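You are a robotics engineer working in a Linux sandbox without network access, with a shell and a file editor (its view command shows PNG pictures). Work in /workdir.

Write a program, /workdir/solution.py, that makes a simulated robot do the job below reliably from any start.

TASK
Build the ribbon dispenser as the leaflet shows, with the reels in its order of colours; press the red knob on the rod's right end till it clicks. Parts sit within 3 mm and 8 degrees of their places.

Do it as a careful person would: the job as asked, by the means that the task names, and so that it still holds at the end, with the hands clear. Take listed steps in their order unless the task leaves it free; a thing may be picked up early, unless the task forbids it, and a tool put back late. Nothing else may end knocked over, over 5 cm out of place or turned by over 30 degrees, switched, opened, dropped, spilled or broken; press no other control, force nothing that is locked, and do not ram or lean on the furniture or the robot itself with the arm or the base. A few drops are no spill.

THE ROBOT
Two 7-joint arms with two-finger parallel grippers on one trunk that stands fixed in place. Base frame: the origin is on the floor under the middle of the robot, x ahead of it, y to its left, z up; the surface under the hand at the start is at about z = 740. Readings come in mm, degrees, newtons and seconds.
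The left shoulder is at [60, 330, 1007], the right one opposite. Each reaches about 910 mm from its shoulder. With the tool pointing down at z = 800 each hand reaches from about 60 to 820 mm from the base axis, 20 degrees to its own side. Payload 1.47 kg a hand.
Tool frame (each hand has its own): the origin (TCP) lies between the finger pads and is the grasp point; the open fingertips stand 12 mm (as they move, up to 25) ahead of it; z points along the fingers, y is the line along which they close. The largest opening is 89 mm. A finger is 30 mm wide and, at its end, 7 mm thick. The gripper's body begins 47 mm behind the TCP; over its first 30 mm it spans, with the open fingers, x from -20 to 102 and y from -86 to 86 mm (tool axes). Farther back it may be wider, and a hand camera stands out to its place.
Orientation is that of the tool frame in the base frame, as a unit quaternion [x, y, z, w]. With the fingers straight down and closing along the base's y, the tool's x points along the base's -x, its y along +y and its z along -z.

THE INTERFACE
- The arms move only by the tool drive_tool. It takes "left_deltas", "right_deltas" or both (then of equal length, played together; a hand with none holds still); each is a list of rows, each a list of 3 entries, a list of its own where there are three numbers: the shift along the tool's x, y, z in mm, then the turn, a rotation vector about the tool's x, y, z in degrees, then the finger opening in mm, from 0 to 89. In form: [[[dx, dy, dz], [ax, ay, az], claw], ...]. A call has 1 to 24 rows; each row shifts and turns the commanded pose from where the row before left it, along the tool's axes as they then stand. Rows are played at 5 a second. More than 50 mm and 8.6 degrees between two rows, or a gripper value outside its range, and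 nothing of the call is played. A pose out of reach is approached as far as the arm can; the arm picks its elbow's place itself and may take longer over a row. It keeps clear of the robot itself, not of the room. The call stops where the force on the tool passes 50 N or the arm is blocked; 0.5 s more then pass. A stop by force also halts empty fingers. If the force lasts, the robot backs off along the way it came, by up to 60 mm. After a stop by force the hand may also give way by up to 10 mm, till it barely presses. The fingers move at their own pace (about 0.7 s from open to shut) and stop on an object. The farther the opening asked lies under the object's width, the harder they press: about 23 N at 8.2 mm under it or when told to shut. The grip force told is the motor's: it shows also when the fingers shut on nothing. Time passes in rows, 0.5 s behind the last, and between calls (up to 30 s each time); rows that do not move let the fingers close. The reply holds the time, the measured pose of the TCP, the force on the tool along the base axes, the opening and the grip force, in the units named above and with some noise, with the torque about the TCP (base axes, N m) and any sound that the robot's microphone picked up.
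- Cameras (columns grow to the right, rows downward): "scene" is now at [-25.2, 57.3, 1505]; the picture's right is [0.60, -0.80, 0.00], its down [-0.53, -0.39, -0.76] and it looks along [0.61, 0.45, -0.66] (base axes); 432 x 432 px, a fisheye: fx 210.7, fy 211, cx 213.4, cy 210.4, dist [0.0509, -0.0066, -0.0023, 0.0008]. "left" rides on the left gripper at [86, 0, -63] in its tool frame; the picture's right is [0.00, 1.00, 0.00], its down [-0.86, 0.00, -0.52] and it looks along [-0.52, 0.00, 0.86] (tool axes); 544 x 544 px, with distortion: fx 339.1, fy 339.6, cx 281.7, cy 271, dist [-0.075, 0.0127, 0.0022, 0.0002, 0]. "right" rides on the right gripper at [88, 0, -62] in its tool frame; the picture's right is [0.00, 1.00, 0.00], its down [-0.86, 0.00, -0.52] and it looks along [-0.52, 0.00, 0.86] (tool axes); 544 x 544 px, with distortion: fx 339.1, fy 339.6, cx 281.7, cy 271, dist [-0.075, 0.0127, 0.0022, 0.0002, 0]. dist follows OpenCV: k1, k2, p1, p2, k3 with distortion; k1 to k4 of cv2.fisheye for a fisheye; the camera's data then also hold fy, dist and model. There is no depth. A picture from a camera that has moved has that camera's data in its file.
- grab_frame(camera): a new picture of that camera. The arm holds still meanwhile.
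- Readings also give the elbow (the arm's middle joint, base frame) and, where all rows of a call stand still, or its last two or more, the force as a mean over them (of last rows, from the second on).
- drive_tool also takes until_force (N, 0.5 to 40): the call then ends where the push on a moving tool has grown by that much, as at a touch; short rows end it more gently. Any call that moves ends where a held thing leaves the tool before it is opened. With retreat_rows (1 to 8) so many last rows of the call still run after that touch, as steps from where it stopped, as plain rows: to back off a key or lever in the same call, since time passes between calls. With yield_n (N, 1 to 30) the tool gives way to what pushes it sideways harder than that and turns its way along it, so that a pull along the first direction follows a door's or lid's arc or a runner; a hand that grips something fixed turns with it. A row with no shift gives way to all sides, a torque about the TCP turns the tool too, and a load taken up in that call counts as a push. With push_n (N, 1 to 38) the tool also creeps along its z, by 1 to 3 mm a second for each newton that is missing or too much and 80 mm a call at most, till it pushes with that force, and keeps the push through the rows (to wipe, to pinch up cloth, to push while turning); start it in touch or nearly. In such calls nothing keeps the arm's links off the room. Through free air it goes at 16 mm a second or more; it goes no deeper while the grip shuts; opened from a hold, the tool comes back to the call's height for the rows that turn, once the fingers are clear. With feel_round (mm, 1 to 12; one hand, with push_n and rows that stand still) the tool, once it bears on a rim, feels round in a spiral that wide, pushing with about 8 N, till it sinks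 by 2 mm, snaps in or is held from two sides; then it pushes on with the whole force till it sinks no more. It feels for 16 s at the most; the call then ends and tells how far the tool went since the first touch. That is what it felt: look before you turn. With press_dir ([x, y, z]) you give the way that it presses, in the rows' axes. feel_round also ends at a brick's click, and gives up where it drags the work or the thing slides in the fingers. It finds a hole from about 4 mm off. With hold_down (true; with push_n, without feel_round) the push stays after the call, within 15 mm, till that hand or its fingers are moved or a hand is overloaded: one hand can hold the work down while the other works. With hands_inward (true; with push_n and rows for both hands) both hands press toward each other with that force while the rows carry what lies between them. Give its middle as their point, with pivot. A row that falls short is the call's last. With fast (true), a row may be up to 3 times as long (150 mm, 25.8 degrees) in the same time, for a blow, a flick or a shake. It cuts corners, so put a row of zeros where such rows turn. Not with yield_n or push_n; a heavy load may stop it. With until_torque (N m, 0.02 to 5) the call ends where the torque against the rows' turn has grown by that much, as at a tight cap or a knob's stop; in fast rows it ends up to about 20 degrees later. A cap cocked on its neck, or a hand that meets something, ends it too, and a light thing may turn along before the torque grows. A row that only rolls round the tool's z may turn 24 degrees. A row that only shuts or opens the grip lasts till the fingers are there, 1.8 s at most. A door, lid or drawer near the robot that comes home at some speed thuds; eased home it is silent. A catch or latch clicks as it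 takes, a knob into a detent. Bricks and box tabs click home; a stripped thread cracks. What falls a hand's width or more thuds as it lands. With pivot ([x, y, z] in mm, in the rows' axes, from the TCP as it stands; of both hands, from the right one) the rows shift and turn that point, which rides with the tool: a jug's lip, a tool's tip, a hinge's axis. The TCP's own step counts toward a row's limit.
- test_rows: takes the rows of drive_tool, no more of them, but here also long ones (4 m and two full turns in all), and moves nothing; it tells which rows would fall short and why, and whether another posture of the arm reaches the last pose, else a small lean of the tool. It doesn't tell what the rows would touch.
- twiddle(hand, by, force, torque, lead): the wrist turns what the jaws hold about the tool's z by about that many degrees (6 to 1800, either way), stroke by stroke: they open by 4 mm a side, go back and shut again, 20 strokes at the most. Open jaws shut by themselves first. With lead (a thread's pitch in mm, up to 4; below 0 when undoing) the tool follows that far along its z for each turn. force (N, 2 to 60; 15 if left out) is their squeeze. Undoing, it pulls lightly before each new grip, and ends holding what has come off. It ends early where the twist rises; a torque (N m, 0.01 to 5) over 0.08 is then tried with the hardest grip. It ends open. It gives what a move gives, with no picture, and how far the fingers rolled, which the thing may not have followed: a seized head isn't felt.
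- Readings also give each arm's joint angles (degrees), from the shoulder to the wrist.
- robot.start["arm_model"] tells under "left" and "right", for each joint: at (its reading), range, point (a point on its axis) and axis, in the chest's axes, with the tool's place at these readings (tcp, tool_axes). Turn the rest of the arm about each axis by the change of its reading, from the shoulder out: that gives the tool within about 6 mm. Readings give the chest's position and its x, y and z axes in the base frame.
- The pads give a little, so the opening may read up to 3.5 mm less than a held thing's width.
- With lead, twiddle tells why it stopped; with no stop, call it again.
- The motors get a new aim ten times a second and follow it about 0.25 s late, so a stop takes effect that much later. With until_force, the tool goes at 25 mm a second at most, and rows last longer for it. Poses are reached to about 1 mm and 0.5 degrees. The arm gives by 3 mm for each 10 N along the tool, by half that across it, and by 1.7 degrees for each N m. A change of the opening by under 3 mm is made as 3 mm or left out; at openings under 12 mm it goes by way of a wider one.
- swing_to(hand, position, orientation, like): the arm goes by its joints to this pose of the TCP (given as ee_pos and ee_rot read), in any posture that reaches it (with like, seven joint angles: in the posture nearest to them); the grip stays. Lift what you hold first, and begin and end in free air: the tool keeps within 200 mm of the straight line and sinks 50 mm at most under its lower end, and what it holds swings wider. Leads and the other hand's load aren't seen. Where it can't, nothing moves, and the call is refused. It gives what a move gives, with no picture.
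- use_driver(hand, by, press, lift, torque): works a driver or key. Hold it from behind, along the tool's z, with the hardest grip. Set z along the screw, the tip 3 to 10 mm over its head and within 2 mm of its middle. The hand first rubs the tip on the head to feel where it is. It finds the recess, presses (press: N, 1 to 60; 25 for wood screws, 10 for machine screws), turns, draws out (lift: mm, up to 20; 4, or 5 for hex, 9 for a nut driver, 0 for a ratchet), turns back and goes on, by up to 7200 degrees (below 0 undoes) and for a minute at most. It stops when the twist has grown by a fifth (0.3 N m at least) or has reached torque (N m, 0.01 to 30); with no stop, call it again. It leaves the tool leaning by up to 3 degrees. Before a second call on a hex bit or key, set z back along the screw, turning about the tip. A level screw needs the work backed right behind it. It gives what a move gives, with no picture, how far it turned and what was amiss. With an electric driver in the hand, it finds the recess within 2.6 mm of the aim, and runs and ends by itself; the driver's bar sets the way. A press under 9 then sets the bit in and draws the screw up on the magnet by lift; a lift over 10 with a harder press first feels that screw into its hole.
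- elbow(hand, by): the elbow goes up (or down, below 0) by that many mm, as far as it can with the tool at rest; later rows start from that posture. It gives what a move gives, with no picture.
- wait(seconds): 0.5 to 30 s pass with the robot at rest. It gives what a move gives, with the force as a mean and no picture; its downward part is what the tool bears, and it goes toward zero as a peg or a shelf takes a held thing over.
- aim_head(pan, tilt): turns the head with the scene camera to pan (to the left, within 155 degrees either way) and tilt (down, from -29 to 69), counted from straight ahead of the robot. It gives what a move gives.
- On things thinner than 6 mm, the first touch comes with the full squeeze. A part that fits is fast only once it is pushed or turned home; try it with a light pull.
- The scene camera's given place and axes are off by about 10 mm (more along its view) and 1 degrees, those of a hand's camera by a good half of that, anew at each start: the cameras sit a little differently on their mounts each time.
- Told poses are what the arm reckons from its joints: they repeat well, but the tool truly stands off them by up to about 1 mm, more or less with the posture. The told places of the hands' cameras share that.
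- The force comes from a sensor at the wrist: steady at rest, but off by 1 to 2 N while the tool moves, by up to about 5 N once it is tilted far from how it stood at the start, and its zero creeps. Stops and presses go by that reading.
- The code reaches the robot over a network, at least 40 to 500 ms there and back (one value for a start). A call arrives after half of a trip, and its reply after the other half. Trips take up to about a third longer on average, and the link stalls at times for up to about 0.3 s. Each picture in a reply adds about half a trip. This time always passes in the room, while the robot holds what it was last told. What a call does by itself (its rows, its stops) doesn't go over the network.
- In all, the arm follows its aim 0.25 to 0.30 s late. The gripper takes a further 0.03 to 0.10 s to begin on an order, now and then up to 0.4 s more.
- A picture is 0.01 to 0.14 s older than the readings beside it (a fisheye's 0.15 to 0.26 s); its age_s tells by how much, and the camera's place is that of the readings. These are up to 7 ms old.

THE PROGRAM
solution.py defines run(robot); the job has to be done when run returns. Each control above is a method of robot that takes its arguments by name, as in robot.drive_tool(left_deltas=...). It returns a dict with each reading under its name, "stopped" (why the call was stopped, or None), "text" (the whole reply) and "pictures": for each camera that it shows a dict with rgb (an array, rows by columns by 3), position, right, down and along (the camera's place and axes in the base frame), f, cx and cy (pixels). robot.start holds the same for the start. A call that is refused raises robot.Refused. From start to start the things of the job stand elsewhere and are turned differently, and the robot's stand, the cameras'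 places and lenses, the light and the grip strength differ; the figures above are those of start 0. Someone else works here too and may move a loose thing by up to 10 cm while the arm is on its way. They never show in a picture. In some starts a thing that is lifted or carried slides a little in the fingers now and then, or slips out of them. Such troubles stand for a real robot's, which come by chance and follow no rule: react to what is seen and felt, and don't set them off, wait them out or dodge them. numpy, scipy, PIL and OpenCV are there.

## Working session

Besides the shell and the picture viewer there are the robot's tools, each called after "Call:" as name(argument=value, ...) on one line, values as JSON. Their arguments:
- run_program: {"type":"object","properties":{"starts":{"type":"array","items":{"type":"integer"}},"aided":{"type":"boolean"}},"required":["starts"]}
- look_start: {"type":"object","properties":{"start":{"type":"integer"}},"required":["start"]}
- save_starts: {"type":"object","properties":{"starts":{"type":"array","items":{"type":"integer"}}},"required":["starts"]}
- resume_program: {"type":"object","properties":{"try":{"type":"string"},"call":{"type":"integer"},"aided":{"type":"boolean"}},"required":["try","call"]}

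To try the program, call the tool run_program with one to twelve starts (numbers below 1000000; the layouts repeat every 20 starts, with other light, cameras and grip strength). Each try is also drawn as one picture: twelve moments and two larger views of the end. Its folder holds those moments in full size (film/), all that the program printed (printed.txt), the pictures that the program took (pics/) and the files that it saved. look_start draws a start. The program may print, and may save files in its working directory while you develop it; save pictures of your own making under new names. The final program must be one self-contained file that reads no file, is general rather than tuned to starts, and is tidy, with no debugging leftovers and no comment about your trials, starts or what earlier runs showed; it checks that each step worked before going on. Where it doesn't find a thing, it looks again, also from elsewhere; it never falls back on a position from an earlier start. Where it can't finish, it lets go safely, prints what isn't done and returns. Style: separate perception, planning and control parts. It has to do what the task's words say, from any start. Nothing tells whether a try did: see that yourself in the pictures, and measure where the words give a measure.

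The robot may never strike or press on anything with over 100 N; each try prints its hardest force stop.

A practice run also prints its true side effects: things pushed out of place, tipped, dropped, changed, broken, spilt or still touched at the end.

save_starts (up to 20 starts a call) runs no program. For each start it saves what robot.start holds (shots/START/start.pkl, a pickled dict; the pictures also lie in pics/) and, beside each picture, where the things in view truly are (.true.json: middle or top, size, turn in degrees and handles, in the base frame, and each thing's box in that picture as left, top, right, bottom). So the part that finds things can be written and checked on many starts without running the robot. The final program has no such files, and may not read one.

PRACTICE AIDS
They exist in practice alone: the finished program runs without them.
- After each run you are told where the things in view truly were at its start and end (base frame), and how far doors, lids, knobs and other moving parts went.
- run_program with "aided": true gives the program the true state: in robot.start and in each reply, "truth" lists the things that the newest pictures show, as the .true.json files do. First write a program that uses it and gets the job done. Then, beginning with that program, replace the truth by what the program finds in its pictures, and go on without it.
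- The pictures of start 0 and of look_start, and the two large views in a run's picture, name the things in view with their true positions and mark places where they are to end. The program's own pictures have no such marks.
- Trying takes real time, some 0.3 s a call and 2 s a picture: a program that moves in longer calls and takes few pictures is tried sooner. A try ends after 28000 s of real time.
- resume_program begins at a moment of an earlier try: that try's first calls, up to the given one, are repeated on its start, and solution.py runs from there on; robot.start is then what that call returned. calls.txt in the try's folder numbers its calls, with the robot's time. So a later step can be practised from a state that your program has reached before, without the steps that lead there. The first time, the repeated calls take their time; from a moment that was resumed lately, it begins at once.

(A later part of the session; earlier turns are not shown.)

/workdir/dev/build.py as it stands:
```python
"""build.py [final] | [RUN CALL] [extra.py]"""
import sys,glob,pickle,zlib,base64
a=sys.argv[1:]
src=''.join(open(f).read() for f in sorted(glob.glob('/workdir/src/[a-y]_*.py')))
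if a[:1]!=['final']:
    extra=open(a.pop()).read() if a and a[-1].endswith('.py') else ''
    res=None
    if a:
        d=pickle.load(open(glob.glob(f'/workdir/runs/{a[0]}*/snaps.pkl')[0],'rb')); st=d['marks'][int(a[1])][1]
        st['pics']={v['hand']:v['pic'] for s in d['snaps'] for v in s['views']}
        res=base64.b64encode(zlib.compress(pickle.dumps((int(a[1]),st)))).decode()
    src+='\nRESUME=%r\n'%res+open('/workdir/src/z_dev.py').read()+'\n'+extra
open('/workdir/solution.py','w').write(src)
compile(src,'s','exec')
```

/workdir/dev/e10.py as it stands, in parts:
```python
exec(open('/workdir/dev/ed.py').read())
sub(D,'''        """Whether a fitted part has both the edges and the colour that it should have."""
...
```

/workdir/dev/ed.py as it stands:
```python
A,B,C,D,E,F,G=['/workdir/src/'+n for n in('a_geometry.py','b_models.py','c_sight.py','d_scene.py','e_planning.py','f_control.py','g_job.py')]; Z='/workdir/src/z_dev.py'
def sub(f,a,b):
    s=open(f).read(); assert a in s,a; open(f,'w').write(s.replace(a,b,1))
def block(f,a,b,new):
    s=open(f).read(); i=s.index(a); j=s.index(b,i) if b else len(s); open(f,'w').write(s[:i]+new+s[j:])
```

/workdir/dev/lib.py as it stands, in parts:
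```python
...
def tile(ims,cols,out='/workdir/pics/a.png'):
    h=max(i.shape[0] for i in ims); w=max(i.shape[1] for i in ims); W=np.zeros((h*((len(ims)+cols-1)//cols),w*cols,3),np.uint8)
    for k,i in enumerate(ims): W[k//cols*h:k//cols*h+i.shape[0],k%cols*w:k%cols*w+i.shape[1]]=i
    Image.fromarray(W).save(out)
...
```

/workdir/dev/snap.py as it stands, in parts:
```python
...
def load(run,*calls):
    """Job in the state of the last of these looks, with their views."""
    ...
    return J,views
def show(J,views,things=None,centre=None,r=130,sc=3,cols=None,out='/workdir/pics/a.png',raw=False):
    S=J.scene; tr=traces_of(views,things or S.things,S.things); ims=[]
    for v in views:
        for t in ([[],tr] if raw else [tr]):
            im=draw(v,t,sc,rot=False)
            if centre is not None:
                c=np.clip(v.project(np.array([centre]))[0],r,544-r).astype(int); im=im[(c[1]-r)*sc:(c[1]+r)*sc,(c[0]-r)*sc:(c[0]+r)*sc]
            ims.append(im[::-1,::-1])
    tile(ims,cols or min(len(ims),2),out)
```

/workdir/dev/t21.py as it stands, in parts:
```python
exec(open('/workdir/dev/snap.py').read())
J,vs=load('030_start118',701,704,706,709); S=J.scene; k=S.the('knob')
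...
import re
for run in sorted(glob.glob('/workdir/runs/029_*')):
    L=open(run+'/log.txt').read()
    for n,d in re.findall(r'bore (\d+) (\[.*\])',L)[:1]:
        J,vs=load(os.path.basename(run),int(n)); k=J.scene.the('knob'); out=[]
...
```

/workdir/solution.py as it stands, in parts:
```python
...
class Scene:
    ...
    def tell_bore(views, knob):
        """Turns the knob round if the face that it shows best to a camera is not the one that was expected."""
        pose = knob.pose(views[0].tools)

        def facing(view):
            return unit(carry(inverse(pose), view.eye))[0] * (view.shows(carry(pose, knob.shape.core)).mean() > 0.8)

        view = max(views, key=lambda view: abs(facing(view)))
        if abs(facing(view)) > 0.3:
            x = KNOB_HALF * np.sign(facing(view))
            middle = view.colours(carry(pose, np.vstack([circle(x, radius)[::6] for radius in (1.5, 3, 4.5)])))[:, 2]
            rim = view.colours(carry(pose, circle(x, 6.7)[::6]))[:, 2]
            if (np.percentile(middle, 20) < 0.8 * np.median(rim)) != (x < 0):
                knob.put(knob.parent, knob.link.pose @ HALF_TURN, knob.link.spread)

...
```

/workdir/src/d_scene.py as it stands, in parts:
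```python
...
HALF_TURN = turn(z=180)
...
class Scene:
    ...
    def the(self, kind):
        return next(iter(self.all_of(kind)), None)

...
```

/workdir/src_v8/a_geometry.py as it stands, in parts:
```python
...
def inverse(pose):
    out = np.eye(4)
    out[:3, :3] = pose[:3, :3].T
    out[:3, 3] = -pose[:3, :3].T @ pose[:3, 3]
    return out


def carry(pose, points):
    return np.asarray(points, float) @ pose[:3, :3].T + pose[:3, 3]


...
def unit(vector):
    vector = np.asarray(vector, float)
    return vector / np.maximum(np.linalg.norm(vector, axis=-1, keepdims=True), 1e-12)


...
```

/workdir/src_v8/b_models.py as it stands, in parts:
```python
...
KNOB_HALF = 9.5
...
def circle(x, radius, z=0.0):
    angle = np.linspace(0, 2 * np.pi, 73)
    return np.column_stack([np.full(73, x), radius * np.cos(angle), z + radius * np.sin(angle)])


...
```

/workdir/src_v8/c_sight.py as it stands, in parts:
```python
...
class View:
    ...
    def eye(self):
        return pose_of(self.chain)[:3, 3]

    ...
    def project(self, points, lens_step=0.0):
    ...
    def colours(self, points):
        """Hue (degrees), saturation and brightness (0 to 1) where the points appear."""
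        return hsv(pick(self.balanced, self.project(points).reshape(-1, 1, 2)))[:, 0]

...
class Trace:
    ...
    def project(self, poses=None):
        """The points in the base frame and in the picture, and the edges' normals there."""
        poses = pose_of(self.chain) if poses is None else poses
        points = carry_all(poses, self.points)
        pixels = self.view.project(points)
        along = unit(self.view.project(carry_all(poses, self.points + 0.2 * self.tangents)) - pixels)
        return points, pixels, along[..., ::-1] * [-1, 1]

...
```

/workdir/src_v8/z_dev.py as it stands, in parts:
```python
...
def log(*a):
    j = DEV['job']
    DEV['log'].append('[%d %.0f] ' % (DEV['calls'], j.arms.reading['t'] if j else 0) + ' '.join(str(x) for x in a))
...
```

```bash
cd /workdir; cat > dev/t22.py <<'E'
exec(open('/workdir/dev/snap.py').read())
import re
ims=[]
for run in sorted(glob.glob('/workdir/runs/029_*')+glob.glob('/workdir/runs/030_*')+glob.glob('/workdir/runs/028_*')):
    L=open(run+'/log.txt').read()
    for n,d in re.findall(r'bore (\d+) (\[.*\])',L)[:3]:
      try:
        J,vs=load(os.path.basename(run),int(n)); k=J.scene.the('knob'); out=[]
      except Exception as e:
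        print(run[-12:],n,'fail',e); continue
      view=vs[0]
      for flip in (np.eye(4),HALF_TURN):
        pose=k.pose(view.tools)@flip
        f=unit(carry(inverse(pose), view.eye))[0]; x=KNOB_HALF*np.sign(f)
        middle = view.colours(carry(pose, np.vstack([circle(x, radius)[::6] for radius in (1.5, 3, 4.5)])))[:, 2]
        rim = view.colours(carry(pose, circle(x, 6.7)[::6]))[:, 2]
        out.append((round(f,2),round(float(np.percentile(middle,20)/np.median(rim)),2),round(float(np.median(middle)/np.median(rim)),2),len(middle)))
      print(run[-12:],n,d,*out)
      c=view.project(k.pose(view.tools)[None,:3,3])[0].astype(int); c=np.clip(c,30,510)
      im=cv2.resize(view.rgb[c[1]-30:c[1]+30,c[0]-30:c[0]+30],None,fx=3,fy=3,interpolation=cv2.INTER_CUBIC).copy()
      cv2.putText(im,run[-3:]+' '+str(out[0][1]),(2,14),0,0.5,(0,0,0),1); ims.append(im)
tile(ims,8,'/workdir/pics/a.png')
E
OMP_NUM_THREADS=1 python3 dev/t22.py 2>&1 | cut -c1-150; grep -n "def circle" -A5 src/*.py; grep -n "KNOB_HALF" src/b_models.py src/e_planning.py
```

```text
/028_start88 390 [ 1. -0. -0.] (np.float64(0.5), 0.91, 0.99, 39) (np.float64(-0.5), 0.84, 0.89, 39)
/028_start89 410 [ 1. -0. -0.] (np.float64(0.54), 1.01, 1.07, 39) (np.float64(-0.54), 0.99, 1.05, 39)
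/028_start91 411 [ 1. -0. -0.] (np.float64(0.53), 0.96, 1.0, 39) (np.float64(-0.53), 0.98, 1.02, 39)
/028_start92 382 [1. 0. 0.] (np.float64(0.54), 0.91, 0.96, 39) (np.float64(-0.54), 0.87, 0.91, 39)
/028_start93 410 [ 1.  0. -0.] (np.float64(0.55), 0.93, 1.02, 39) (np.float64(-0.55), 0.87, 0.96, 39)
/028_start94 406 [ 1. -0. -0.] (np.float64(0.53), 0.9, 0.99, 39) (np.float64(-0.53), 0.85, 0.92, 39)
/028_start95 397 [ 1. -0. -0.] (np.float64(0.55), 0.92, 0.97, 39) (np.float64(-0.55), 1.16, 1.2, 39)
/028_start96 390 [ 1. -0.  0.] (np.float64(-0.47), 0.63, 0.73, 39) (np.float64(0.47), 0.61, 0.73, 39)
/028_start97 405 [ 1. -0.  0.] (np.float64(-0.45), 0.54, 0.72, 39) (np.float64(0.45), 0.46, 0.68, 39)
/028_start98 535 [ 1.  0. -0.] (np.float64(0.5), 0.93, 0.98, 39) (np.float64(-0.5), 0.91, 0.96, 39)
/028_start99 452 [ 1.  0. -0.] (np.float64(0.51), 0.8, 1.0, 39) (np.float64(-0.51), 0.94, 1.22, 39)
029_start100 399 [ 1. -0.  0.] (np.float64(-0.44), 0.5, 0.64, 39) (np.float64(0.44), 0.5, 0.67, 39)
029_start102 403 [1. 0. 0.] (np.float64(0.55), 0.54, 0.64, 39) (np.float64(-0.55), 0.57, 0.64, 39)
029_start102 408 [ 1.  0. -0.] (np.float64(0.55), 0.95, 0.98, 39) (np.float64(-0.55), 0.98, 1.02, 39)
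029_start103 394 [ 1. -0.  0.] (np.float64(-0.49), 0.54, 0.67, 39) (np.float64(0.49), 0.5, 0.66, 39)
029_start104 399 [ 1. -0. -0.] (np.float64(0.54), 0.97, 1.02, 39) (np.float64(-0.54), 0.9, 0.93, 39)
029_start105 413 [ 1.  0. -0.] (np.float64(0.54), 0.91, 0.97, 39) (np.float64(-0.54), 0.94, 1.0, 39)
029_start106 414 [ 1. -0. -0.] (np.float64(0.51), 0.92, 0.98, 39) (np.float64(-0.51), 1.07, 1.15, 39)
029_start107 410 [ 1. -0.  0.] (np.float64(0.56), 0.39, 0.54, 39) (np.float64(-0.56), 0.38, 0.48, 39)
029_start107 415 [ 1. -0. -0.] (np.float64(0.56), 0.98, 1.01, 39) (np.float64(-0.56), 0.96, 0.99, 39)
029_start108 399 [ 1.  0. -0.] (np.float64(0.54), 0.9, 0.96, 39) (np.float64(-0.54), 0.79, 0.84, 39)
029_start109 399 [ 1. -0. -0.] (np.float64(0.55), 0.9, 1.0, 39) (np.float64(-0.55), 1.03, 1.15, 39)
/029_start90 566 [ 1. -0. -0.] (np.float64(0.53), 0.98, 1.06, 39) (np.float64(-0.53), 0.96, 1.04, 39)
/029_start95 405 [ 1.  0. -0.] (np.float64(0.55), 0.97, 1.0, 39) (np.float64(-0.55), 1.0, 1.03, 39)
030_start110 493 [ 1.  0. -0.] (np.float64(0.55), 0.98, 1.04, 39) (np.float64(-0.55), 0.88, 0.94, 39)
030_start110 517 [-0.7 -0.7  0. ] (np.float64(0.01), 0.97, 0.99, 39) (np.float64(-0.01), 0.98, 1.01, 39)
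030_start110 528 [-0.7 -0.7 -0. ] (np.float64(0.53), 1.0, 1.03, 39) (np.float64(-0.53), 0.95, 0.97, 39)
030_start111 476 [ 1.  0. -0.] (np.float64(0.53), 0.91, 0.95, 39) (np.float64(-0.53), 1.02, 1.07, 39)
030_start112 410 [ 1.  0. -0.] (np.float64(0.52), 0.98, 1.02, 39) (np.float64(-0.52), 0.95, 0.98, 39)
030_start112 431 [1.  0.  0.3] (np.float64(0.47), 0.75, 0.76, 39) (np.float64(-0.47), 0.75, 0.76, 39)
030_start112 439 [ 0.1  0.8 -0.6] (np.float64(-0.43), 0.97, 1.02, 39) (np.float64(0.43), 0.96, 1.01, 39)
030_start113 557 [ 1.  0. -0.] (np.float64(0.54), 0.94, 1.0, 39) (np.float64(-0.54), 0.94, 1.0, 39)
030_start113 576 [ 0.2 -1.   0. ] (np.float64(0.45), 1.0, 1.02, 39) (np.float64(-0.45), 1.0, 1.01, 39)
030_start113 591 [ 0.2 -1.   0. ] (np.float64(0.54), 0.94, 0.99, 39) (np.float64(-0.54), 0.95, 1.0, 39)
030_start114 827 [ 1.  0. -0.] (np.float64(0.53), 0.96, 1.0, 39) (np.float64(-0.53), 0.9, 0.95, 39)
030_start115 558 [ 1.  0. -0.] (np.float64(0.57), 0.95, 1.0, 39) (np.float64(-0.57), 0.95, 1.0, 39)
030_start116 368 [1. 0. 0.] (np.float64(-0.48), 0.56, 0.66, 39) (np.float64(0.48), 0.54, 0.64, 39)
030_start116 386 [-0.  0. -1.] (np.float64(0.47), 0.8, 0.81, 39) (np.float64(-0.47), 0.8, 0.81, 39)
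030_start116 399 [-0. -0. -1.] (np.float64(-0.89), 0.1, 0.16, 39) (np.float64(0.89), 0.11, 0.17, 39)
030_start117 489 [ 1. -0.  0.] (np.float64(-0.49), 0.46, 0.62, 39) (np.float64(0.49), 0.38, 0.6, 39)
030_start118 645 [ 1. -0. -0.] (np.float64(0.54), 0.89, 0.97, 39) (np.float64(-0.54), 0.94, 1.02, 39)
030_start118 666 [ 0.   0.1 -1. ] (np.float64(0.07), 0.21, 0.32, 39) (np.float64(-0.07), 0.21, 0.32, 39)
030_start118 678 [-0.  0. -1.] (np.float64(-0.93), 0.11, 0.23, 39) (np.float64(0.93), 0.1, 0.19, 39)
030_start119 1464 [ 1.  0. -0.] (np.float64(0.54), 0.88, 1.0, 39) (np.float64(-0.54), 1.11, 1.27, 39)
030_start119 1535 [-0.  0. -1.] (np.float64(-0.11), 0.93, 0.99, 39) (np.float64(0.11), 0.95, 1.02, 39)
030_start119 1550 [ 0.  0. -1.] (np.float64(-0.18), 0.94, 0.99, 39) (np.float64(0.18), 0.95, 1.0, 39)
src/b_models.py:116:def circle(x, radius, z=0.0):
src/b_models.py-117-    angle = np.linspace(0, 2 * np.pi, 73)
src/b_models.py-118-    return np.column_stack([np.full(73, x), radius * np.cos(angle), z + radius * np.sin(angle)])
src/b_models.py-119-
src/b_models.py-120-
src/b_models.py-121-def board_shape():
src/b_models.py:17:KNOB_HALF = 9.5
src/b_models.py:204:    profile = [(-KNOB_HALF, 9), (-7.5, 11), (6.5, 11), (KNOB_HALF, 8)]
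src/b_models.py:205:    return round_shape(profile, profile + [(-KNOB_HALF, 5.2)], [profile[1:3], profile[2:4]],
src/b_models.py:206:                       [(-KNOB_HALF, KNOB_HALF, 11)])
src/b_models.py:254:            shift(-CHEEK_FACE - 1 - ROD_NECK, SLOT_Y, AXLE_Z), shift(CHEEK_FACE + KNOB_HALF + 1, SLOT_Y, AXLE_Z),
src/e_planning.py:144:KNOB_HOLDS = [(price, shift(1.5 + FINGER_HALF - KNOB_HALF + back) @ hold) for yaw, extra in ((180, 0), (0, 8))
src/e_planning.py:149:               for _, hold in holds((1 - KNOB_HALF, 0, 0), (0,), 22, (180,), (-35, -45))]
```

View /workdir/pics/a.png

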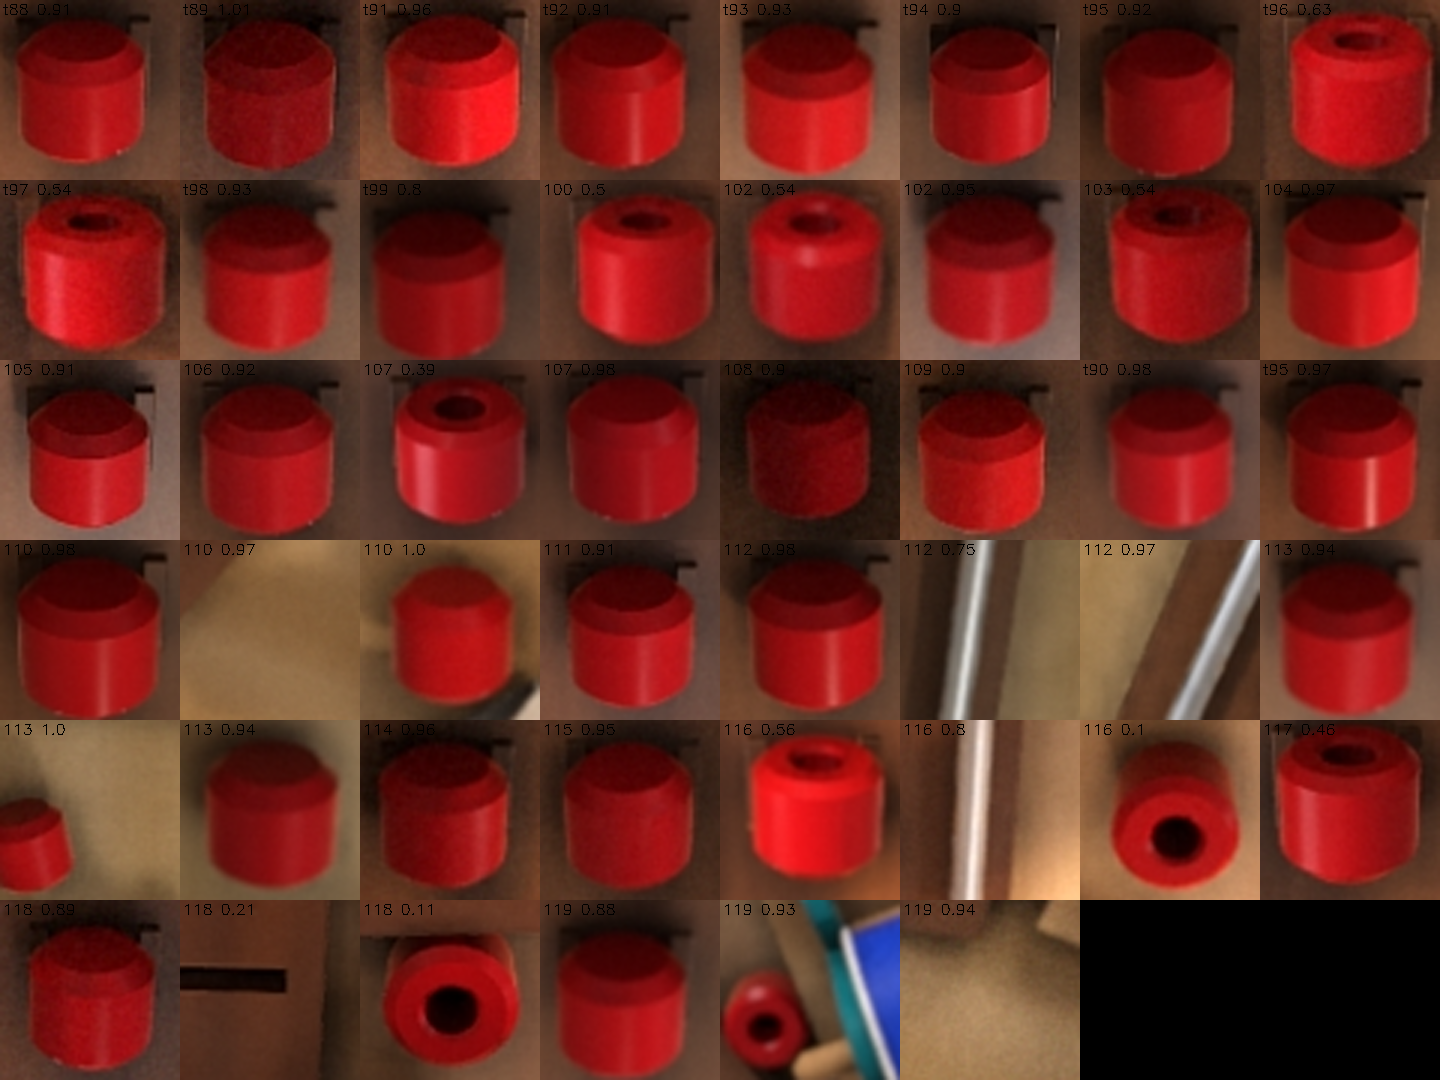

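```bash
cd /workdir; python3 - <<'E'
exec(open('/workdir/dev/ed.py').read())
sub(D,"np.percentile(middle, 20) < 0.8 * np.median(rim)","np.percentile(middle, 20) < 0.72 * np.median(rim)")
E
python3 dev/build.py final; cp -r src src_v9; cp solution.py final_v9.py; diff final_v8.py final_v9.py; python3 -c "import ast;ast.parse(open('solution.py').read())"; head -30 solution.py
```

```text
1033c1033
<             if (np.percentile(middle, 20) < 0.8 * np.median(rim)) != (x < 0):
---
>             if (np.percentile(middle, 20) < 0.72 * np.median(rim)) != (x < 0):
"""Builds the ribbon dispenser with two arms.

Parts: geometry, models, perception, planning, control, and the job itself.
Lengths are in mm, angles in degrees, poses are 4 x 4 matrices in the base frame.
"""
import contextlib
import copy
import functools
import itertools

import cv2
import numpy as np
from scipy.spatial import cKDTree
from scipy.spatial.transform import Rotation

# ---------------------------------------------------------------------------
# Geometry
# ---------------------------------------------------------------------------

UP = np.array([0.0, 0.0, 1.0])


def shift(x=0.0, y=0.0, z=0.0):
    pose = np.eye(4)
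    pose[:3, 3] = x, y, z
    return pose


def turn(x=0.0, y=0.0, z=0.0):
    """The turn by a rotation vector."""
```

Call:
run_program(starts=[120,121,122,123,124,125,126,127,128,129], aided=false)

```text
start 120: the program ran to its end; ended at 850 s after 482 calls; force stops 0; side effects: none; picture: runs/031_start120/film.png
truly, at the start (base frame, mm): dispenser board middle [458.0, 187.0, 750.0], turned 71.0 degrees; end cheek middle [352.0, -88.0, 771.0], turned -5.0 degrees; reel divider middle [316.0, -70.0, 771.0], turned -5.0 degrees; reel divider middle [392.0, -77.0, 771.0], turned -5.0 degrees; reel divider middle [429.0, -80.0, 771.0], turned -5.0 degrees; reel divider middle [505.0, -87.0, 771.0], turned -5.0 degrees; end cheek middle [466.0, -98.0, 771.0], turned -5.0 degrees; ribbon reel middle [527.0, 353.0, 778.0], turned -3.0 degrees; ribbon reel middle [365.0, 363.0, 778.0], turned 177.0 degrees; ribbon reel middle [581.0, 350.0, 778.0], turned 177.0 degrees; ribbon reel middle [473.0, 357.0, 778.0], turned 177.0 degrees; ribbon reel middle [419.0, 360.0, 778.0], turned 177.0 degrees; reel rod middle [309.0, 137.0, 764.0], turned -177.0 degrees; guide bar middle [245.0, 130.0, 764.0], turned -177.0 degrees; reel holder middle [473.0, 357.0, 747.0], turned -3.0 degrees; upright holder middle [411.0, -78.0, 747.0], turned -5.0 degrees
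truly, at the end (base frame, mm): dispenser board middle [459.0, 167.0, 750.0], turned -82.0 degrees; end cheek middle [465.0, 90.0, 771.0], turned -83.0 degrees; reel divider middle [464.0, 215.0, 771.0], turned 98.0 degrees; reel divider middle [468.0, 184.0, 771.0], turned -82.0 degrees; reel divider middle [472.0, 153.0, 771.0], turned -82.0 degrees; reel divider middle [476.0, 123.0, 771.0], turned -82.0 degrees; end cheek middle [445.0, 244.0, 771.0], turned -83.0 degrees; ribbon reel middle [462.0, 230.0, 784.0], turned -172.0 degrees; ribbon reel middle [466.0, 200.0, 784.0], turned -172.0 degrees; ribbon reel middle [470.0, 169.0, 784.0], turned -172.0 degrees; ribbon reel middle [474.0, 139.0, 784.0], turned 8.0 degrees; ribbon reel middle [478.0, 108.0, 784.0], turned -172.0 degrees; reel rod middle [470.0, 171.0, 783.0], turned -173.0 degrees; guide bar middle [428.0, 164.0, 767.0], turned 7.0 degrees; rod knob middle [481.0, 78.0, 783.0], turned -173.0 degrees; teal mailer right wall top middle [347.0, 518.0, 741.0], turned to -0.0 degrees (shut 90.0, open 0.0)
truly, parts that move: teal mailer right lid wing turns from 90 (shut) to 0 (open) degrees: 0 at the start, 0 to 0 on the way, 0 at the end; teal mailer right inner wall turns from 90 (shut) to 0 (open) degrees: -0 at the start, -0 to -0 on the way, -0 at the end; teal mailer right wall top turns from 90 (shut) to 0 (open) degrees: -0 at the start, -0 to -0 on the way, -0 at the end

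start 121: the program ran to its end; ended at 863 s after 486 calls; force stops 0; side effects: none; picture: runs/031_start121/film.png
truly, at the start (base frame, mm): dispenser board middle [543.0, 64.0, 750.0], turned -71.0 degrees; end cheek middle [414.0, -155.0, 771.0], turned 6.0 degrees; reel divider middle [375.0, -144.0, 771.0], turned 6.0 degrees; reel divider middle [450.0, -136.0, 771.0], turned 6.0 degrees; reel divider middle [488.0, -131.0, 771.0], turned 6.0 degrees; reel divider middle [563.0, -123.0, 771.0], turned 6.0 degrees; end cheek middle [527.0, -142.0, 771.0], turned 6.0 degrees; ribbon reel middle [571.0, 263.0, 778.0], turned -10.0 degrees; ribbon reel middle [412.0, 292.0, 778.0], turned 170.0 degrees; ribbon reel middle [625.0, 254.0, 778.0], turned 170.0 degrees; ribbon reel middle [518.0, 273.0, 778.0], turned 170.0 degrees; ribbon reel middle [465.0, 282.0, 778.0], turned 170.0 degrees; reel rod middle [417.0, 101.0, 764.0], turned -166.0 degrees; guide bar middle [356.0, 83.0, 764.0], turned -166.0 degrees; rod knob middle [387.0, 90.0, 759.0], turned -166.0 degrees; reel holder middle [518.0, 273.0, 747.0], turned -10.0 degrees
truly, at the end (base frame, mm): dispenser board middle [544.0, 65.0, 750.0], turned -71.0 degrees; end cheek middle [565.0, -10.0, 771.0], turned -71.0 degrees; reel divider middle [539.0, 113.0, 771.0], turned -71.0 degrees; reel divider middle [549.0, 83.0, 771.0], turned -71.0 degrees; reel divider middle [559.0, 54.0, 771.0], turned -71.0 degrees; reel divider middle [569.0, 24.0, 771.0], turned -72.0 degrees; end cheek middle [515.0, 137.0, 771.0], turned -71.0 degrees; ribbon reel middle [535.0, 126.0, 784.0], turned -161.0 degrees; ribbon reel middle [544.0, 97.0, 784.0], turned -161.0 degrees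; ribbon reel middle [554.0, 67.0, 784.0], turned 20.0 degrees; ribbon reel middle [564.0, 39.0, 784.0], turned 19.0 degrees; ribbon reel middle [574.0, 10.0, 784.0], turned -161.0 degrees; reel rod middle [553.0, 71.0, 784.0], turned -161.0 degrees; guide bar middle [514.0, 55.0, 767.0], turned 19.0 degrees; rod knob middle [583.0, -18.0, 784.0], turned -170.0 degrees; bobbin middle [352.0, -370.0, 759.0], turned 90.0 degrees

start 122: the program ran to its end; ended at 1221 s after 562 calls; force stops 0; side effects: none; picture: runs/031_start122/film.png
truly, at the start (base frame, mm): dispenser board middle [480.0, -6.0, 750.0], turned 52.0 degrees; end cheek middle [293.0, -220.0, 771.0], turned -9.0 degrees; reel divider middle [257.0, -199.0, 771.0], turned -9.0 degrees; reel divider middle [333.0, -211.0, 771.0], turned -9.0 degrees; reel divider middle [370.0, -217.0, 771.0], turned -9.0 degrees; reel divider middle [445.0, -228.0, 771.0], turned -9.0 degrees; end cheek middle [405.0, -237.0, 771.0], turned -9.0 degrees; ribbon reel middle [520.0, 202.0, 778.0], turned -10.0 degrees; ribbon reel middle [360.0, 229.0, 778.0], turned 170.0 degrees; ribbon reel middle [573.0, 193.0, 778.0], turned 170.0 degrees; ribbon reel middle [467.0, 211.0, 778.0], turned 170.0 degrees; ribbon reel middle [414.0, 220.0, 778.0], turned 170.0 degrees; reel rod middle [320.0, 5.0, 764.0], turned -170.0 degrees; guide bar middle [257.0, -9.0, 764.0], turned -170.0 degrees; rod knob middle [289.0, -3.0, 759.0], turned -170.0 degrees; upright holder middle [351.0, -214.0, 747.0], turned -9.0 degrees
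truly, at the end (base frame, mm): dispenser board middle [480.0, -13.0, 750.0], turned -90.0 degrees; end cheek middle [476.0, -91.0, 771.0], turned -90.0 degrees; reel divider middle [492.0, 33.0, 771.0], turned -90.0 degrees; reel divider middle [492.0, 2.0, 771.0], turned -90.0 degrees; reel divider middle [492.0, -29.0, 771.0], turned -90.0 degrees; reel divider middle [491.0, -60.0, 771.0], turned -90.0 degrees; end cheek middle [477.0, 64.0, 771.0], turned -90.0 degrees; ribbon reel middle [492.0, 47.0, 784.0], turned 180.0 degrees; ribbon reel middle [492.0, 17.0, 784.0], turned 180.0 degrees; ribbon reel middle [491.0, -14.0, 784.0], turned 180.0 degrees; ribbon reel middle [491.0, -44.0, 784.0], turned 180.0 degrees; ribbon reel middle [491.0, -76.0, 784.0], turned 180.0 degrees; reel rod middle [491.0, -11.0, 783.0], turned -180.0 degrees; guide bar middle [449.0, -15.0, 767.0], turned 0.0 degrees; rod knob middle [491.0, -105.0, 783.0], turned 0.0 degrees; bobbin middle [302.0, -470.0, 759.0], turned 90.0 degrees
truly, parts that move: teal mailer lid turns from 90 (shut) to 0 (open) degrees: -0 at the start, -0 to -0 on the way, -0 at the end; teal mailer right inner wall turns from 90 (shut) to 0 (open) degrees: -0 at the start, -0 to -0 on the way, -0 at the end; teal mailer right outer wall turns from 90 (shut) to 0 (open) degrees: -0 at the start, -0 to -0 on the way, -0 at the end; teal mailer right lid wing turns from 90 (shut) to 0 (open) degrees: 0 at the start, 0 to 0 on the way, 0 at the end

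start 123: the program ran to its end; ended at 866 s after 486 calls; force stops 0; side effects: none; picture: runs/031_start123/film.png
truly, at the start (base frame, mm): dispenser board middle [534.0, 140.0, 750.0], turned -179.0 degrees; end cheek middle [406.0, -115.0, 771.0], turned -19.0 degrees; reel divider middle [375.0, -88.0, 771.0], turned -19.0 degrees; reel divider middle [447.0, -113.0, 771.0], turned -19.0 degrees; reel divider middle [483.0, -125.0, 771.0], turned -19.0 degrees; reel divider middle [555.0, -149.0, 771.0], turned -19.0 degrees; end cheek middle [514.0, -151.0, 771.0], turned -19.0 degrees; ribbon reel middle [541.0, 306.0, 778.0], turned 17.0 degrees; ribbon reel middle [386.0, 258.0, 778.0], turned -163.0 degrees; ribbon reel middle [593.0, 322.0, 778.0], turned -163.0 degrees; ribbon reel middle [490.0, 290.0, 778.0], turned -163.0 degrees; ribbon reel middle [438.0, 274.0, 778.0], turned -163.0 degrees; reel rod middle [388.0, 86.0, 764.0], turned 168.0 degrees; guide bar middle [325.0, 97.0, 764.0], turned 168.0 degrees; rod knob middle [356.0, 90.0, 759.0], turned 168.0 degrees; upright holder middle [465.0, -119.0, 747.0], turned -19.0 degrees
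truly, at the end (base frame, mm): dispenser board middle [504.0, 120.0, 750.0], turned -90.0 degrees; end cheek middle [499.0, 42.0, 771.0], turned -91.0 degrees; reel divider middle [515.0, 166.0, 771.0], turned 90.0 degrees; reel divider middle [515.0, 135.0, 771.0], turned -90.0 degrees; reel divider middle [515.0, 104.0, 771.0], turned -90.0 degrees; reel divider middle [515.0, 73.0, 771.0], turned -90.0 degrees; end cheek middle [500.0, 197.0, 771.0], turned -91.0 degrees; ribbon reel middle [515.0, 180.0, 784.0], turned 180.0 degrees; ribbon reel middle [515.0, 150.0, 784.0], turned 180.0 degrees; ribbon reel middle [515.0, 118.0, 784.0], turned -2.0 degrees; ribbon reel middle [515.0, 88.0, 784.0], turned 1.0 degrees; ribbon reel middle [514.0, 56.0, 784.0], turned 180.0 degrees; reel rod middle [514.0, 122.0, 783.0], turned 180.0 degrees; guide bar middle [473.0, 121.0, 767.0], turned -1.0 degrees; rod knob middle [514.0, 28.0, 783.0], turned 179.0 degrees; bobbin middle [352.0, -370.0, 759.0], turned 90.0 degrees
truly, parts that move: teal mailer right back ear turns from 90 (shut) to 0 (open) degrees: 0 at the start, 0 to 0 on the way, 0 at the end; teal mailer right lid wing turns from 90 (shut) to 0 (open) degrees: 0 at the start, 0 to 0 on the way, 0 at the end

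start 124: the program ran to its end; ended at 1038 s after 499 calls; force stops 0; side effects: none; picture: runs/031_start124/film.png
truly, at the start (base frame, mm): dispenser board middle [490.0, 156.0, 750.0], turned -28.0 degrees; end cheek middle [315.0, -103.0, 771.0], turned 3.0 degrees; reel divider middle [277.0, -90.0, 771.0], turned 3.0 degrees; reel divider middle [353.0, -86.0, 771.0], turned 3.0 degrees; reel divider middle [391.0, -84.0, 771.0], turned 3.0 degrees; reel divider middle [466.0, -80.0, 771.0], turned 3.0 degrees; end cheek middle [429.0, -97.0, 771.0], turned 3.0 degrees; ribbon reel middle [480.0, 335.0, 778.0], turned -18.0 degrees; ribbon reel middle [325.0, 384.0, 778.0], turned 163.0 degrees; ribbon reel middle [531.0, 319.0, 778.0], turned 162.0 degrees; ribbon reel middle [428.0, 351.0, 778.0], turned 162.0 degrees; ribbon reel middle [377.0, 367.0, 778.0], turned 162.0 degrees; reel rod middle [311.0, 121.0, 764.0], turned -170.0 degrees; guide bar middle [248.0, 107.0, 764.0], turned -170.0 degrees; rod knob middle [280.0, 112.0, 759.0], turned -170.0 degrees; upright holder middle [372.0, -85.0, 747.0], turned 3.0 degrees
truly, at the end (base frame, mm): dispenser board middle [475.0, 129.0, 750.0], turned -91.0 degrees; end cheek middle [470.0, 52.0, 771.0], turned -91.0 degrees; reel divider middle [486.0, 174.0, 771.0], turned -90.0 degrees; reel divider middle [486.0, 145.0, 771.0], turned -91.0 degrees; reel divider middle [486.0, 113.0, 771.0], turned -91.0 degrees; reel divider middle [485.0, 82.0, 771.0], turned -91.0 degrees; end cheek middle [471.0, 206.0, 771.0], turned -90.0 degrees; ribbon reel middle [486.0, 189.0, 784.0], turned 179.0 degrees; ribbon reel middle [486.0, 159.0, 784.0], turned 179.0 degrees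; ribbon reel middle [486.0, 127.0, 784.0], turned -180.0 degrees; ribbon reel middle [485.0, 96.0, 784.0], turned 179.0 degrees; ribbon reel middle [485.0, 67.0, 784.0], turned 179.0 degrees; reel rod middle [485.0, 131.0, 784.0], turned 179.0 degrees; guide bar middle [443.0, 131.0, 767.0], turned 0.0 degrees; rod knob middle [484.0, 37.0, 784.0], turned 2.0 degrees; teal mailer right inner wall middle [347.0, 488.0, 741.0], turned to -0.0 degrees (shut 90.0, open 0.0)
truly, parts that move: teal mailer right outer wall turns from 90 (shut) to 0 (open) degrees: -0 at the start, -0 to -0 on the way, -0 at the end; teal mailer right inner wall turns from 90 (shut) to 0 (open) degrees: -0 at the start, -0 to -0 on the way, -0 at the end; teal mailer right lid wing turns from 90 (shut) to 0 (open) degrees: 0 at the start, 0 to 0 on the way, 0 at the end

start 125: the program ran to its end; ended at 1233 s after 570 calls; force stops 0; side effects: none; picture: runs/031_start125/film.png
truly, at the start (base frame, mm): dispenser board middle [496.0, 69.0, 750.0], turned 84.0 degrees; end cheek middle [400.0, -172.0, 771.0], turned -6.0 degrees; reel divider middle [364.0, -153.0, 771.0], turned -6.0 degrees; reel divider middle [440.0, -161.0, 771.0], turned -6.0 degrees; reel divider middle [478.0, -166.0, 771.0], turned -6.0 degrees; reel divider middle [553.0, -174.0, 771.0], turned -6.0 degrees; end cheek middle [514.0, -185.0, 771.0], turned -6.0 degrees; ribbon reel middle [508.0, 214.0, 778.0], turned -4.0 degrees; ribbon reel middle [347.0, 226.0, 778.0], turned 176.0 degrees; ribbon reel middle [562.0, 210.0, 778.0], turned 176.0 degrees; ribbon reel middle [455.0, 218.0, 778.0], turned 176.0 degrees; ribbon reel middle [401.0, 222.0, 778.0], turned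 176.0 degrees; reel rod middle [381.0, 17.0, 764.0], turned -170.0 degrees; guide bar middle [319.0, 2.0, 764.0], turned -170.0 degrees; rod knob middle [350.0, 8.0, 759.0], turned -169.0 degrees; reel holder middle [455.0, 218.0, 747.0], turned -4.0 degrees
truly, at the end (base frame, mm): dispenser board middle [497.0, 69.0, 750.0], turned -90.0 degrees; end cheek middle [493.0, -9.0, 771.0], turned -90.0 degrees; reel divider middle [509.0, 115.0, 771.0], turned -90.0 degrees; reel divider middle [509.0, 85.0, 771.0], turned -90.0 degrees; reel divider middle [509.0, 53.0, 771.0], turned 90.0 degrees; reel divider middle [509.0, 22.0, 771.0], turned -90.0 degrees; end cheek middle [494.0, 147.0, 771.0], turned -91.0 degrees; ribbon reel middle [509.0, 131.0, 784.0], turned 180.0 degrees; ribbon reel middle [508.0, 100.0, 784.0], turned 180.0 degrees; ribbon reel middle [508.0, 67.0, 784.0], turned 0.0 degrees; ribbon reel middle [508.0, 39.0, 784.0], turned -179.0 degrees; ribbon reel middle [508.0, 8.0, 784.0], turned 180.0 degrees; reel rod middle [509.0, 72.0, 783.0], turned 0.0 degrees; guide bar middle [467.0, 70.0, 767.0], turned 0.0 degrees; rod knob middle [509.0, -22.0, 783.0], turned 180.0 degrees; bobbin middle [352.0, -420.0, 759.0], turned 90.0 degrees
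truly, parts that move: teal mailer right inner wall turns from 90 (shut) to 0 (open) degrees: -0 at the start, -0 to -0 on the way, -0 at the end; teal mailer right outer wall turns from 90 (shut) to 0 (open) degrees: -0 at the start, -0 to -0 on the way, -0 at the end; teal mailer right back ear turns from 90 (shut) to 0 (open) degrees: 0 at the start, 0 to 0 on the way, 0 at the end

start 126: the program ran to its end; ended at 1027 s after 490 calls; force stops 0; side effects: none; picture: runs/031_start126/film.png
truly, at the start (base frame, mm): dispenser board middle [645.0, 24.0, 750.0], turned -74.0 degrees; end cheek middle [475.0, -171.0, 771.0], turned -15.0 degrees; reel divider middle [442.0, -147.0, 771.0], turned -15.0 degrees; reel divider middle [515.0, -166.0, 771.0], turned -15.0 degrees; reel divider middle [552.0, -176.0, 771.0], turned -15.0 degrees; reel divider middle [625.0, -196.0, 771.0], turned -15.0 degrees; end cheek middle [585.0, -201.0, 771.0], turned -15.0 degrees; ribbon reel middle [616.0, 226.0, 778.0], turned 0.0 degrees; ribbon reel middle [454.0, 227.0, 778.0], turned 180.0 degrees; ribbon reel middle [670.0, 226.0, 778.0], turned 180.0 degrees; ribbon reel middle [562.0, 226.0, 778.0], turned 180.0 degrees; ribbon reel middle [508.0, 227.0, 778.0], turned 180.0 degrees; reel rod middle [526.0, 56.0, 764.0], turned -172.0 degrees; guide bar middle [463.0, 44.0, 764.0], turned -172.0 degrees; rod knob middle [495.0, 48.0, 759.0], turned -172.0 degrees; upright holder middle [534.0, -171.0, 747.0], turned -15.0 degrees
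truly, at the end (base frame, mm): dispenser board middle [616.0, 23.0, 750.0], turned -83.0 degrees; end cheek middle [623.0, -55.0, 771.0], turned -82.0 degrees; reel divider middle [622.0, 70.0, 771.0], turned 97.0 degrees; reel divider middle [626.0, 40.0, 771.0], turned -82.0 degrees; reel divider middle [630.0, 9.0, 771.0], turned -83.0 degrees; reel divider middle [634.0, -22.0, 771.0], turned -83.0 degrees; end cheek middle [602.0, 99.0, 771.0], turned -82.0 degrees; ribbon reel middle [620.0, 84.0, 784.0], turned -173.0 degrees; ribbon reel middle [623.0, 54.0, 784.0], turned -173.0 degrees; ribbon reel middle [627.0, 25.0, 784.0], turned 114.0 degrees; ribbon reel middle [631.0, -6.0, 784.0], turned -172.0 degrees; ribbon reel middle [635.0, -37.0, 784.0], turned 7.0 degrees; reel rod middle [627.0, 27.0, 783.0], turned -172.0 degrees; guide bar middle [585.0, 18.0, 767.0], turned 8.0 degrees; rod knob middle [639.0, -66.0, 783.0], turned -173.0 degrees; bobbin middle [452.0, -420.0, 759.0], turned 90.0 degrees

start 127: the program ran to its end; ended at 1101 s after 534 calls; force stops 0; side effects: none; picture: runs/031_start127/film.png
truly, at the start (base frame, mm): dispenser board middle [470.0, -11.0, 750.0], turned 60.0 degrees; end cheek middle [320.0, -192.0, 771.0], turned -6.0 degrees; reel divider middle [284.0, -173.0, 771.0], turned -6.0 degrees; reel divider middle [360.0, -180.0, 771.0], turned -6.0 degrees; reel divider middle [398.0, -184.0, 771.0], turned -6.0 degrees; reel divider middle [473.0, -192.0, 771.0], turned -6.0 degrees; end cheek middle [434.0, -203.0, 771.0], turned -6.0 degrees; ribbon reel middle [431.0, 149.0, 778.0], turned -4.0 degrees; ribbon reel middle [269.0, 161.0, 778.0], turned 176.0 degrees; ribbon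 reel middle [485.0, 145.0, 778.0], turned 176.0 degrees; ribbon reel middle [377.0, 153.0, 778.0], turned 176.0 degrees; ribbon reel middle [323.0, 157.0, 778.0], turned 176.0 degrees; reel rod middle [332.0, 0.0, 764.0], turned -178.0 degrees; guide bar middle [268.0, -5.0, 764.0], turned -178.0 degrees; rod knob middle [300.0, -4.0, 759.0], turned -178.0 degrees; reel holder middle [377.0, 153.0, 747.0], turned -4.0 degrees
truly, at the end (base frame, mm): dispenser board middle [470.0, -13.0, 750.0], turned -90.0 degrees; end cheek middle [466.0, -91.0, 771.0], turned -90.0 degrees; reel divider middle [482.0, 33.0, 771.0], turned 90.0 degrees; reel divider middle [482.0, 2.0, 771.0], turned -90.0 degrees; reel divider middle [482.0, -29.0, 771.0], turned -90.0 degrees; reel divider middle [482.0, -60.0, 771.0], turned -90.0 degrees; end cheek middle [466.0, 64.0, 771.0], turned -90.0 degrees; ribbon reel middle [481.0, 47.0, 784.0], turned -180.0 degrees; ribbon reel middle [481.0, 17.0, 784.0], turned 1.0 degrees; ribbon reel middle [481.0, -13.0, 784.0], turned -180.0 degrees; ribbon reel middle [481.0, -44.0, 784.0], turned 0.0 degrees; ribbon reel middle [481.0, -76.0, 784.0], turned -180.0 degrees; reel rod middle [481.0, -11.0, 784.0], turned -180.0 degrees; guide bar middle [439.0, -14.0, 767.0], turned 0.0 degrees; rod knob middle [482.0, -105.0, 784.0], turned 1.0 degrees; bobbin middle [302.0, -470.0, 759.0], turned 90.0 degrees
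truly, parts that move: teal mailer lid turns from 90 (shut) to 0 (open) degrees: -0 at the start, -0 to -0 on the way, -0 at the end; teal mailer right inner wall turns from 90 (shut) to 0 (open) degrees: -0 at the start, -0 to -0 on the way, -0 at the end; teal mailer right back ear turns from 90 (shut) to 0 (open) degrees: 0 at the start, 0 to 0 on the way, 0 at the end; teal mailer right lid wing turns from 90 (shut) to 0 (open) degrees: 0 at the start, 0 to 0 on the way, 0 at the end

start 128: the program ran to its end; ended at 1002 s after 463 calls; force stops 0; side effects: none; picture: runs/031_start128/film.png
truly, at the start (base frame, mm): dispenser board middle [539.0, -49.0, 750.0], turned -99.0 degrees; end cheek middle [440.0, -252.0, 771.0], turned -11.0 degrees; reel divider middle [406.0, -230.0, 771.0], turned -11.0 degrees; reel divider middle [480.0, -245.0, 771.0], turned -11.0 degrees; reel divider middle [518.0, -252.0, 771.0], turned -11.0 degrees; reel divider middle [592.0, -267.0, 771.0], turned -11.0 degrees; end cheek middle [552.0, -275.0, 771.0], turned -11.0 degrees; ribbon reel middle [529.0, 128.0, 778.0], turned -10.0 degrees; ribbon reel middle [369.0, 156.0, 778.0], turned 170.0 degrees; ribbon reel middle [582.0, 119.0, 778.0], turned 170.0 degrees; ribbon reel middle [476.0, 137.0, 778.0], turned 170.0 degrees; ribbon reel middle [423.0, 146.0, 778.0], turned 170.0 degrees; reel rod middle [372.0, -47.0, 764.0], turned 178.0 degrees; guide bar middle [308.0, -48.0, 764.0], turned 178.0 degrees; rod knob middle [340.0, -49.0, 759.0], turned 178.0 degrees; upright holder middle [499.0, -249.0, 747.0], turned -11.0 degrees
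truly, at the end (base frame, mm): dispenser board middle [539.0, -48.0, 750.0], turned -99.0 degrees; end cheek middle [523.0, -124.0, 771.0], turned -100.0 degrees; reel divider middle [558.0, -4.0, 771.0], turned -99.0 degrees; reel divider middle [553.0, -34.0, 771.0], turned -99.0 degrees; reel divider middle [548.0, -65.0, 771.0], turned -99.0 degrees; reel divider middle [543.0, -96.0, 771.0], turned -99.0 degrees; end cheek middle [548.0, 29.0, 771.0], turned -100.0 degrees; ribbon reel middle [560.0, 12.0, 784.0], turned 171.0 degrees; ribbon reel middle [555.0, -19.0, 784.0], turned -9.0 degrees; ribbon reel middle [550.0, -50.0, 784.0], turned -9.0 degrees; ribbon reel middle [545.0, -79.0, 784.0], turned -12.0 degrees; ribbon reel middle [540.0, -110.0, 784.0], turned -9.0 degrees; reel rod middle [550.0, -47.0, 784.0], turned 171.0 degrees; guide bar middle [509.0, -42.0, 767.0], turned -20.0 degrees; rod knob middle [536.0, -139.0, 783.0], turned 136.0 degrees; teal mailer middle [397.0, 455.0, 741.0], turned -90.0 degrees
truly, parts that move: teal mailer back wall turns from 90 (shut) to 0 (open) degrees: -0 at the start, -0 to -0 on the way, -0 at the end; teal mailer right wall top turns from 90 (shut) to 0 (open) degrees: -0 at the start, -0 to -0 on the way, -0 at the end; teal mailer right inner wall turns from 90 (shut) to 0 (open) degrees: -0 at the start, -0 to -0 on the way, -0 at the end; teal mailer right lid wing turns from 90 (shut) to 0 (open) degrees: 0 at the start, 0 to 0 on the way, 0 at the end

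start 129: the program ran to its end; ended at 1143 s after 516 calls; force stops 0; side effects: none; picture: runs/031_start129/film.png
truly, at the start (base frame, mm): dispenser board middle [479.0, 35.0, 750.0], turned 161.0 degrees; end cheek middle [414.0, -195.0, 771.0], turned -5.0 degrees; reel divider middle [377.0, -177.0, 771.0], turned -5.0 degrees; reel divider middle [453.0, -184.0, 771.0], turned -5.0 degrees; reel divider middle [491.0, -187.0, 771.0], turned -5.0 degrees; reel divider middle [567.0, -194.0, 771.0], turned -5.0 degrees; end cheek middle [527.0, -205.0, 771.0], turned -5.0 degrees; ribbon reel middle [455.0, 178.0, 778.0], turned -14.0 degrees; ribbon reel middle [297.0, 217.0, 778.0], turned 166.0 degrees; ribbon reel middle [507.0, 164.0, 778.0], turned 166.0 degrees; ribbon reel middle [402.0, 191.0, 778.0], turned 166.0 degrees; ribbon reel middle [350.0, 204.0, 778.0], turned 166.0 degrees; reel rod middle [328.0, -25.0, 764.0], turned -168.0 degrees; guide bar middle [266.0, -41.0, 764.0], turned -168.0 degrees; rod knob middle [297.0, -34.0, 759.0], turned -168.0 degrees; reel holder middle [402.0, 191.0, 747.0], turned -14.0 degrees
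truly, at the end (base frame, mm): dispenser board middle [479.0, 15.0, 750.0], turned -90.0 degrees; end cheek middle [474.0, -63.0, 771.0], turned -90.0 degrees; reel divider middle [490.0, 61.0, 771.0], turned -90.0 degrees; reel divider middle [490.0, 30.0, 771.0], turned -90.0 degrees; reel divider middle [490.0, -1.0, 771.0], turned -90.0 degrees; reel divider middle [490.0, -32.0, 771.0], turned -90.0 degrees; end cheek middle [475.0, 92.0, 771.0], turned -91.0 degrees; ribbon reel middle [490.0, 75.0, 784.0], turned 180.0 degrees; ribbon reel middle [490.0, 45.0, 784.0], turned 180.0 degrees; ribbon reel middle [490.0, 14.0, 784.0], turned 179.0 degrees; ribbon reel middle [490.0, -17.0, 784.0], turned 180.0 degrees; ribbon reel middle [489.0, -47.0, 784.0], turned 180.0 degrees; reel rod middle [490.0, 17.0, 783.0], turned 180.0 degrees; guide bar middle [448.0, 17.0, 767.0], turned 0.0 degrees; rod knob middle [489.0, -77.0, 783.0], turned 0.0 degrees; bobbin middle [302.0, -470.0, 759.0], turned 90.0 degrees
truly, parts that move: teal mailer right inner wall turns from 90 (shut) to 0 (open) degrees: -0 at the start, -0 to -0 on the way, -0 at the end; teal mailer right back ear turns from 90 (shut) to 0 (open) degrees: 0 at the start, 0 to 0 on the way, 0 at the end; teal mailer right lid wing turns from 90 (shut) to 0 (open) degrees: 0 at the start, 0 to 0 on the way, 0 at the end
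```

```bash
cd /workdir; for r in runs/031_*; do echo "$r printed: [$(cat $r/printed.txt | head -3)] clicks: $(grep -ci click $r/calls.txt) thuds: $(grep -ci thud $r/calls.txt)"; done; ls runs/031_start128 runs/031_start128/film; sed -n 1,5p runs/031_start128/calls.txt | cut -c1-200; cat dev/ends.py
```

```text
runs/031_start120 printed: [] clicks: 0 thuds: 0
runs/031_start121 printed: [] clicks: 0 thuds: 0
runs/031_start122 printed: [] clicks: 0 thuds: 0
runs/031_start123 printed: [] clicks: 0 thuds: 0
runs/031_start124 printed: [] clicks: 0 thuds: 0
runs/031_start125 printed: [] clicks: 0 thuds: 0
runs/031_start126 printed: [] clicks: 0 thuds: 0
runs/031_start127 printed: [] clicks: 0 thuds: 0
runs/031_start128 printed: [] clicks: 0 thuds: 0
runs/031_start129 printed: [] clicks: 0 thuds: 0
runs/031_start128:
calls.txt
film
film.png
pics
printed.txt
solution.py

runs/031_start128/film:
00_0s.png
01_39s.png
02_83s.png
03_125s.png
04_182s.png
05_258s.png
06_319s.png
07_444s.png
08_617s.png
09_804s.png
10_893s.png
11_1002s.png
1 0.3 s test_rows
2 2.4 s drive_tool
3 2.8 s grab_frame
4 3.5 s test_rows
5 9.3 s drive_tool
# ends.py RUNPREFIX: last two hand pictures of each run, cropped about the board
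import sys
exec(open('/workdir/dev/snap.py').read())
ims=[]
for d in sorted(glob.glob('/workdir/runs/%s*'%sys.argv[1])):
    run=os.path.basename(d)
    _,D=snaps(run+'/..//'+run) if 0 else (d,pickle.load(open(d+'/snaps.pkl','rb')))
    ns=[v['n'] for s in D['snaps'] for v in s['views']][-2:]
    J,views=load(run,*ns)
    for v in views:
        c=np.clip(v.project(carry(J.board.pose(),[[0,0,30]]))[0],150,544-150).astype(int)
        im=np.ascontiguousarray(v.rgb[c[1]-110:c[1]+110,c[0]-150:c[0]+150][::-1,::-1]); cv2.putText(im,run[4:],(3,14),0,0.45,(255,255,255)); ims.append(im)
tile(ims,4,'/workdir/pics/a.png')
```

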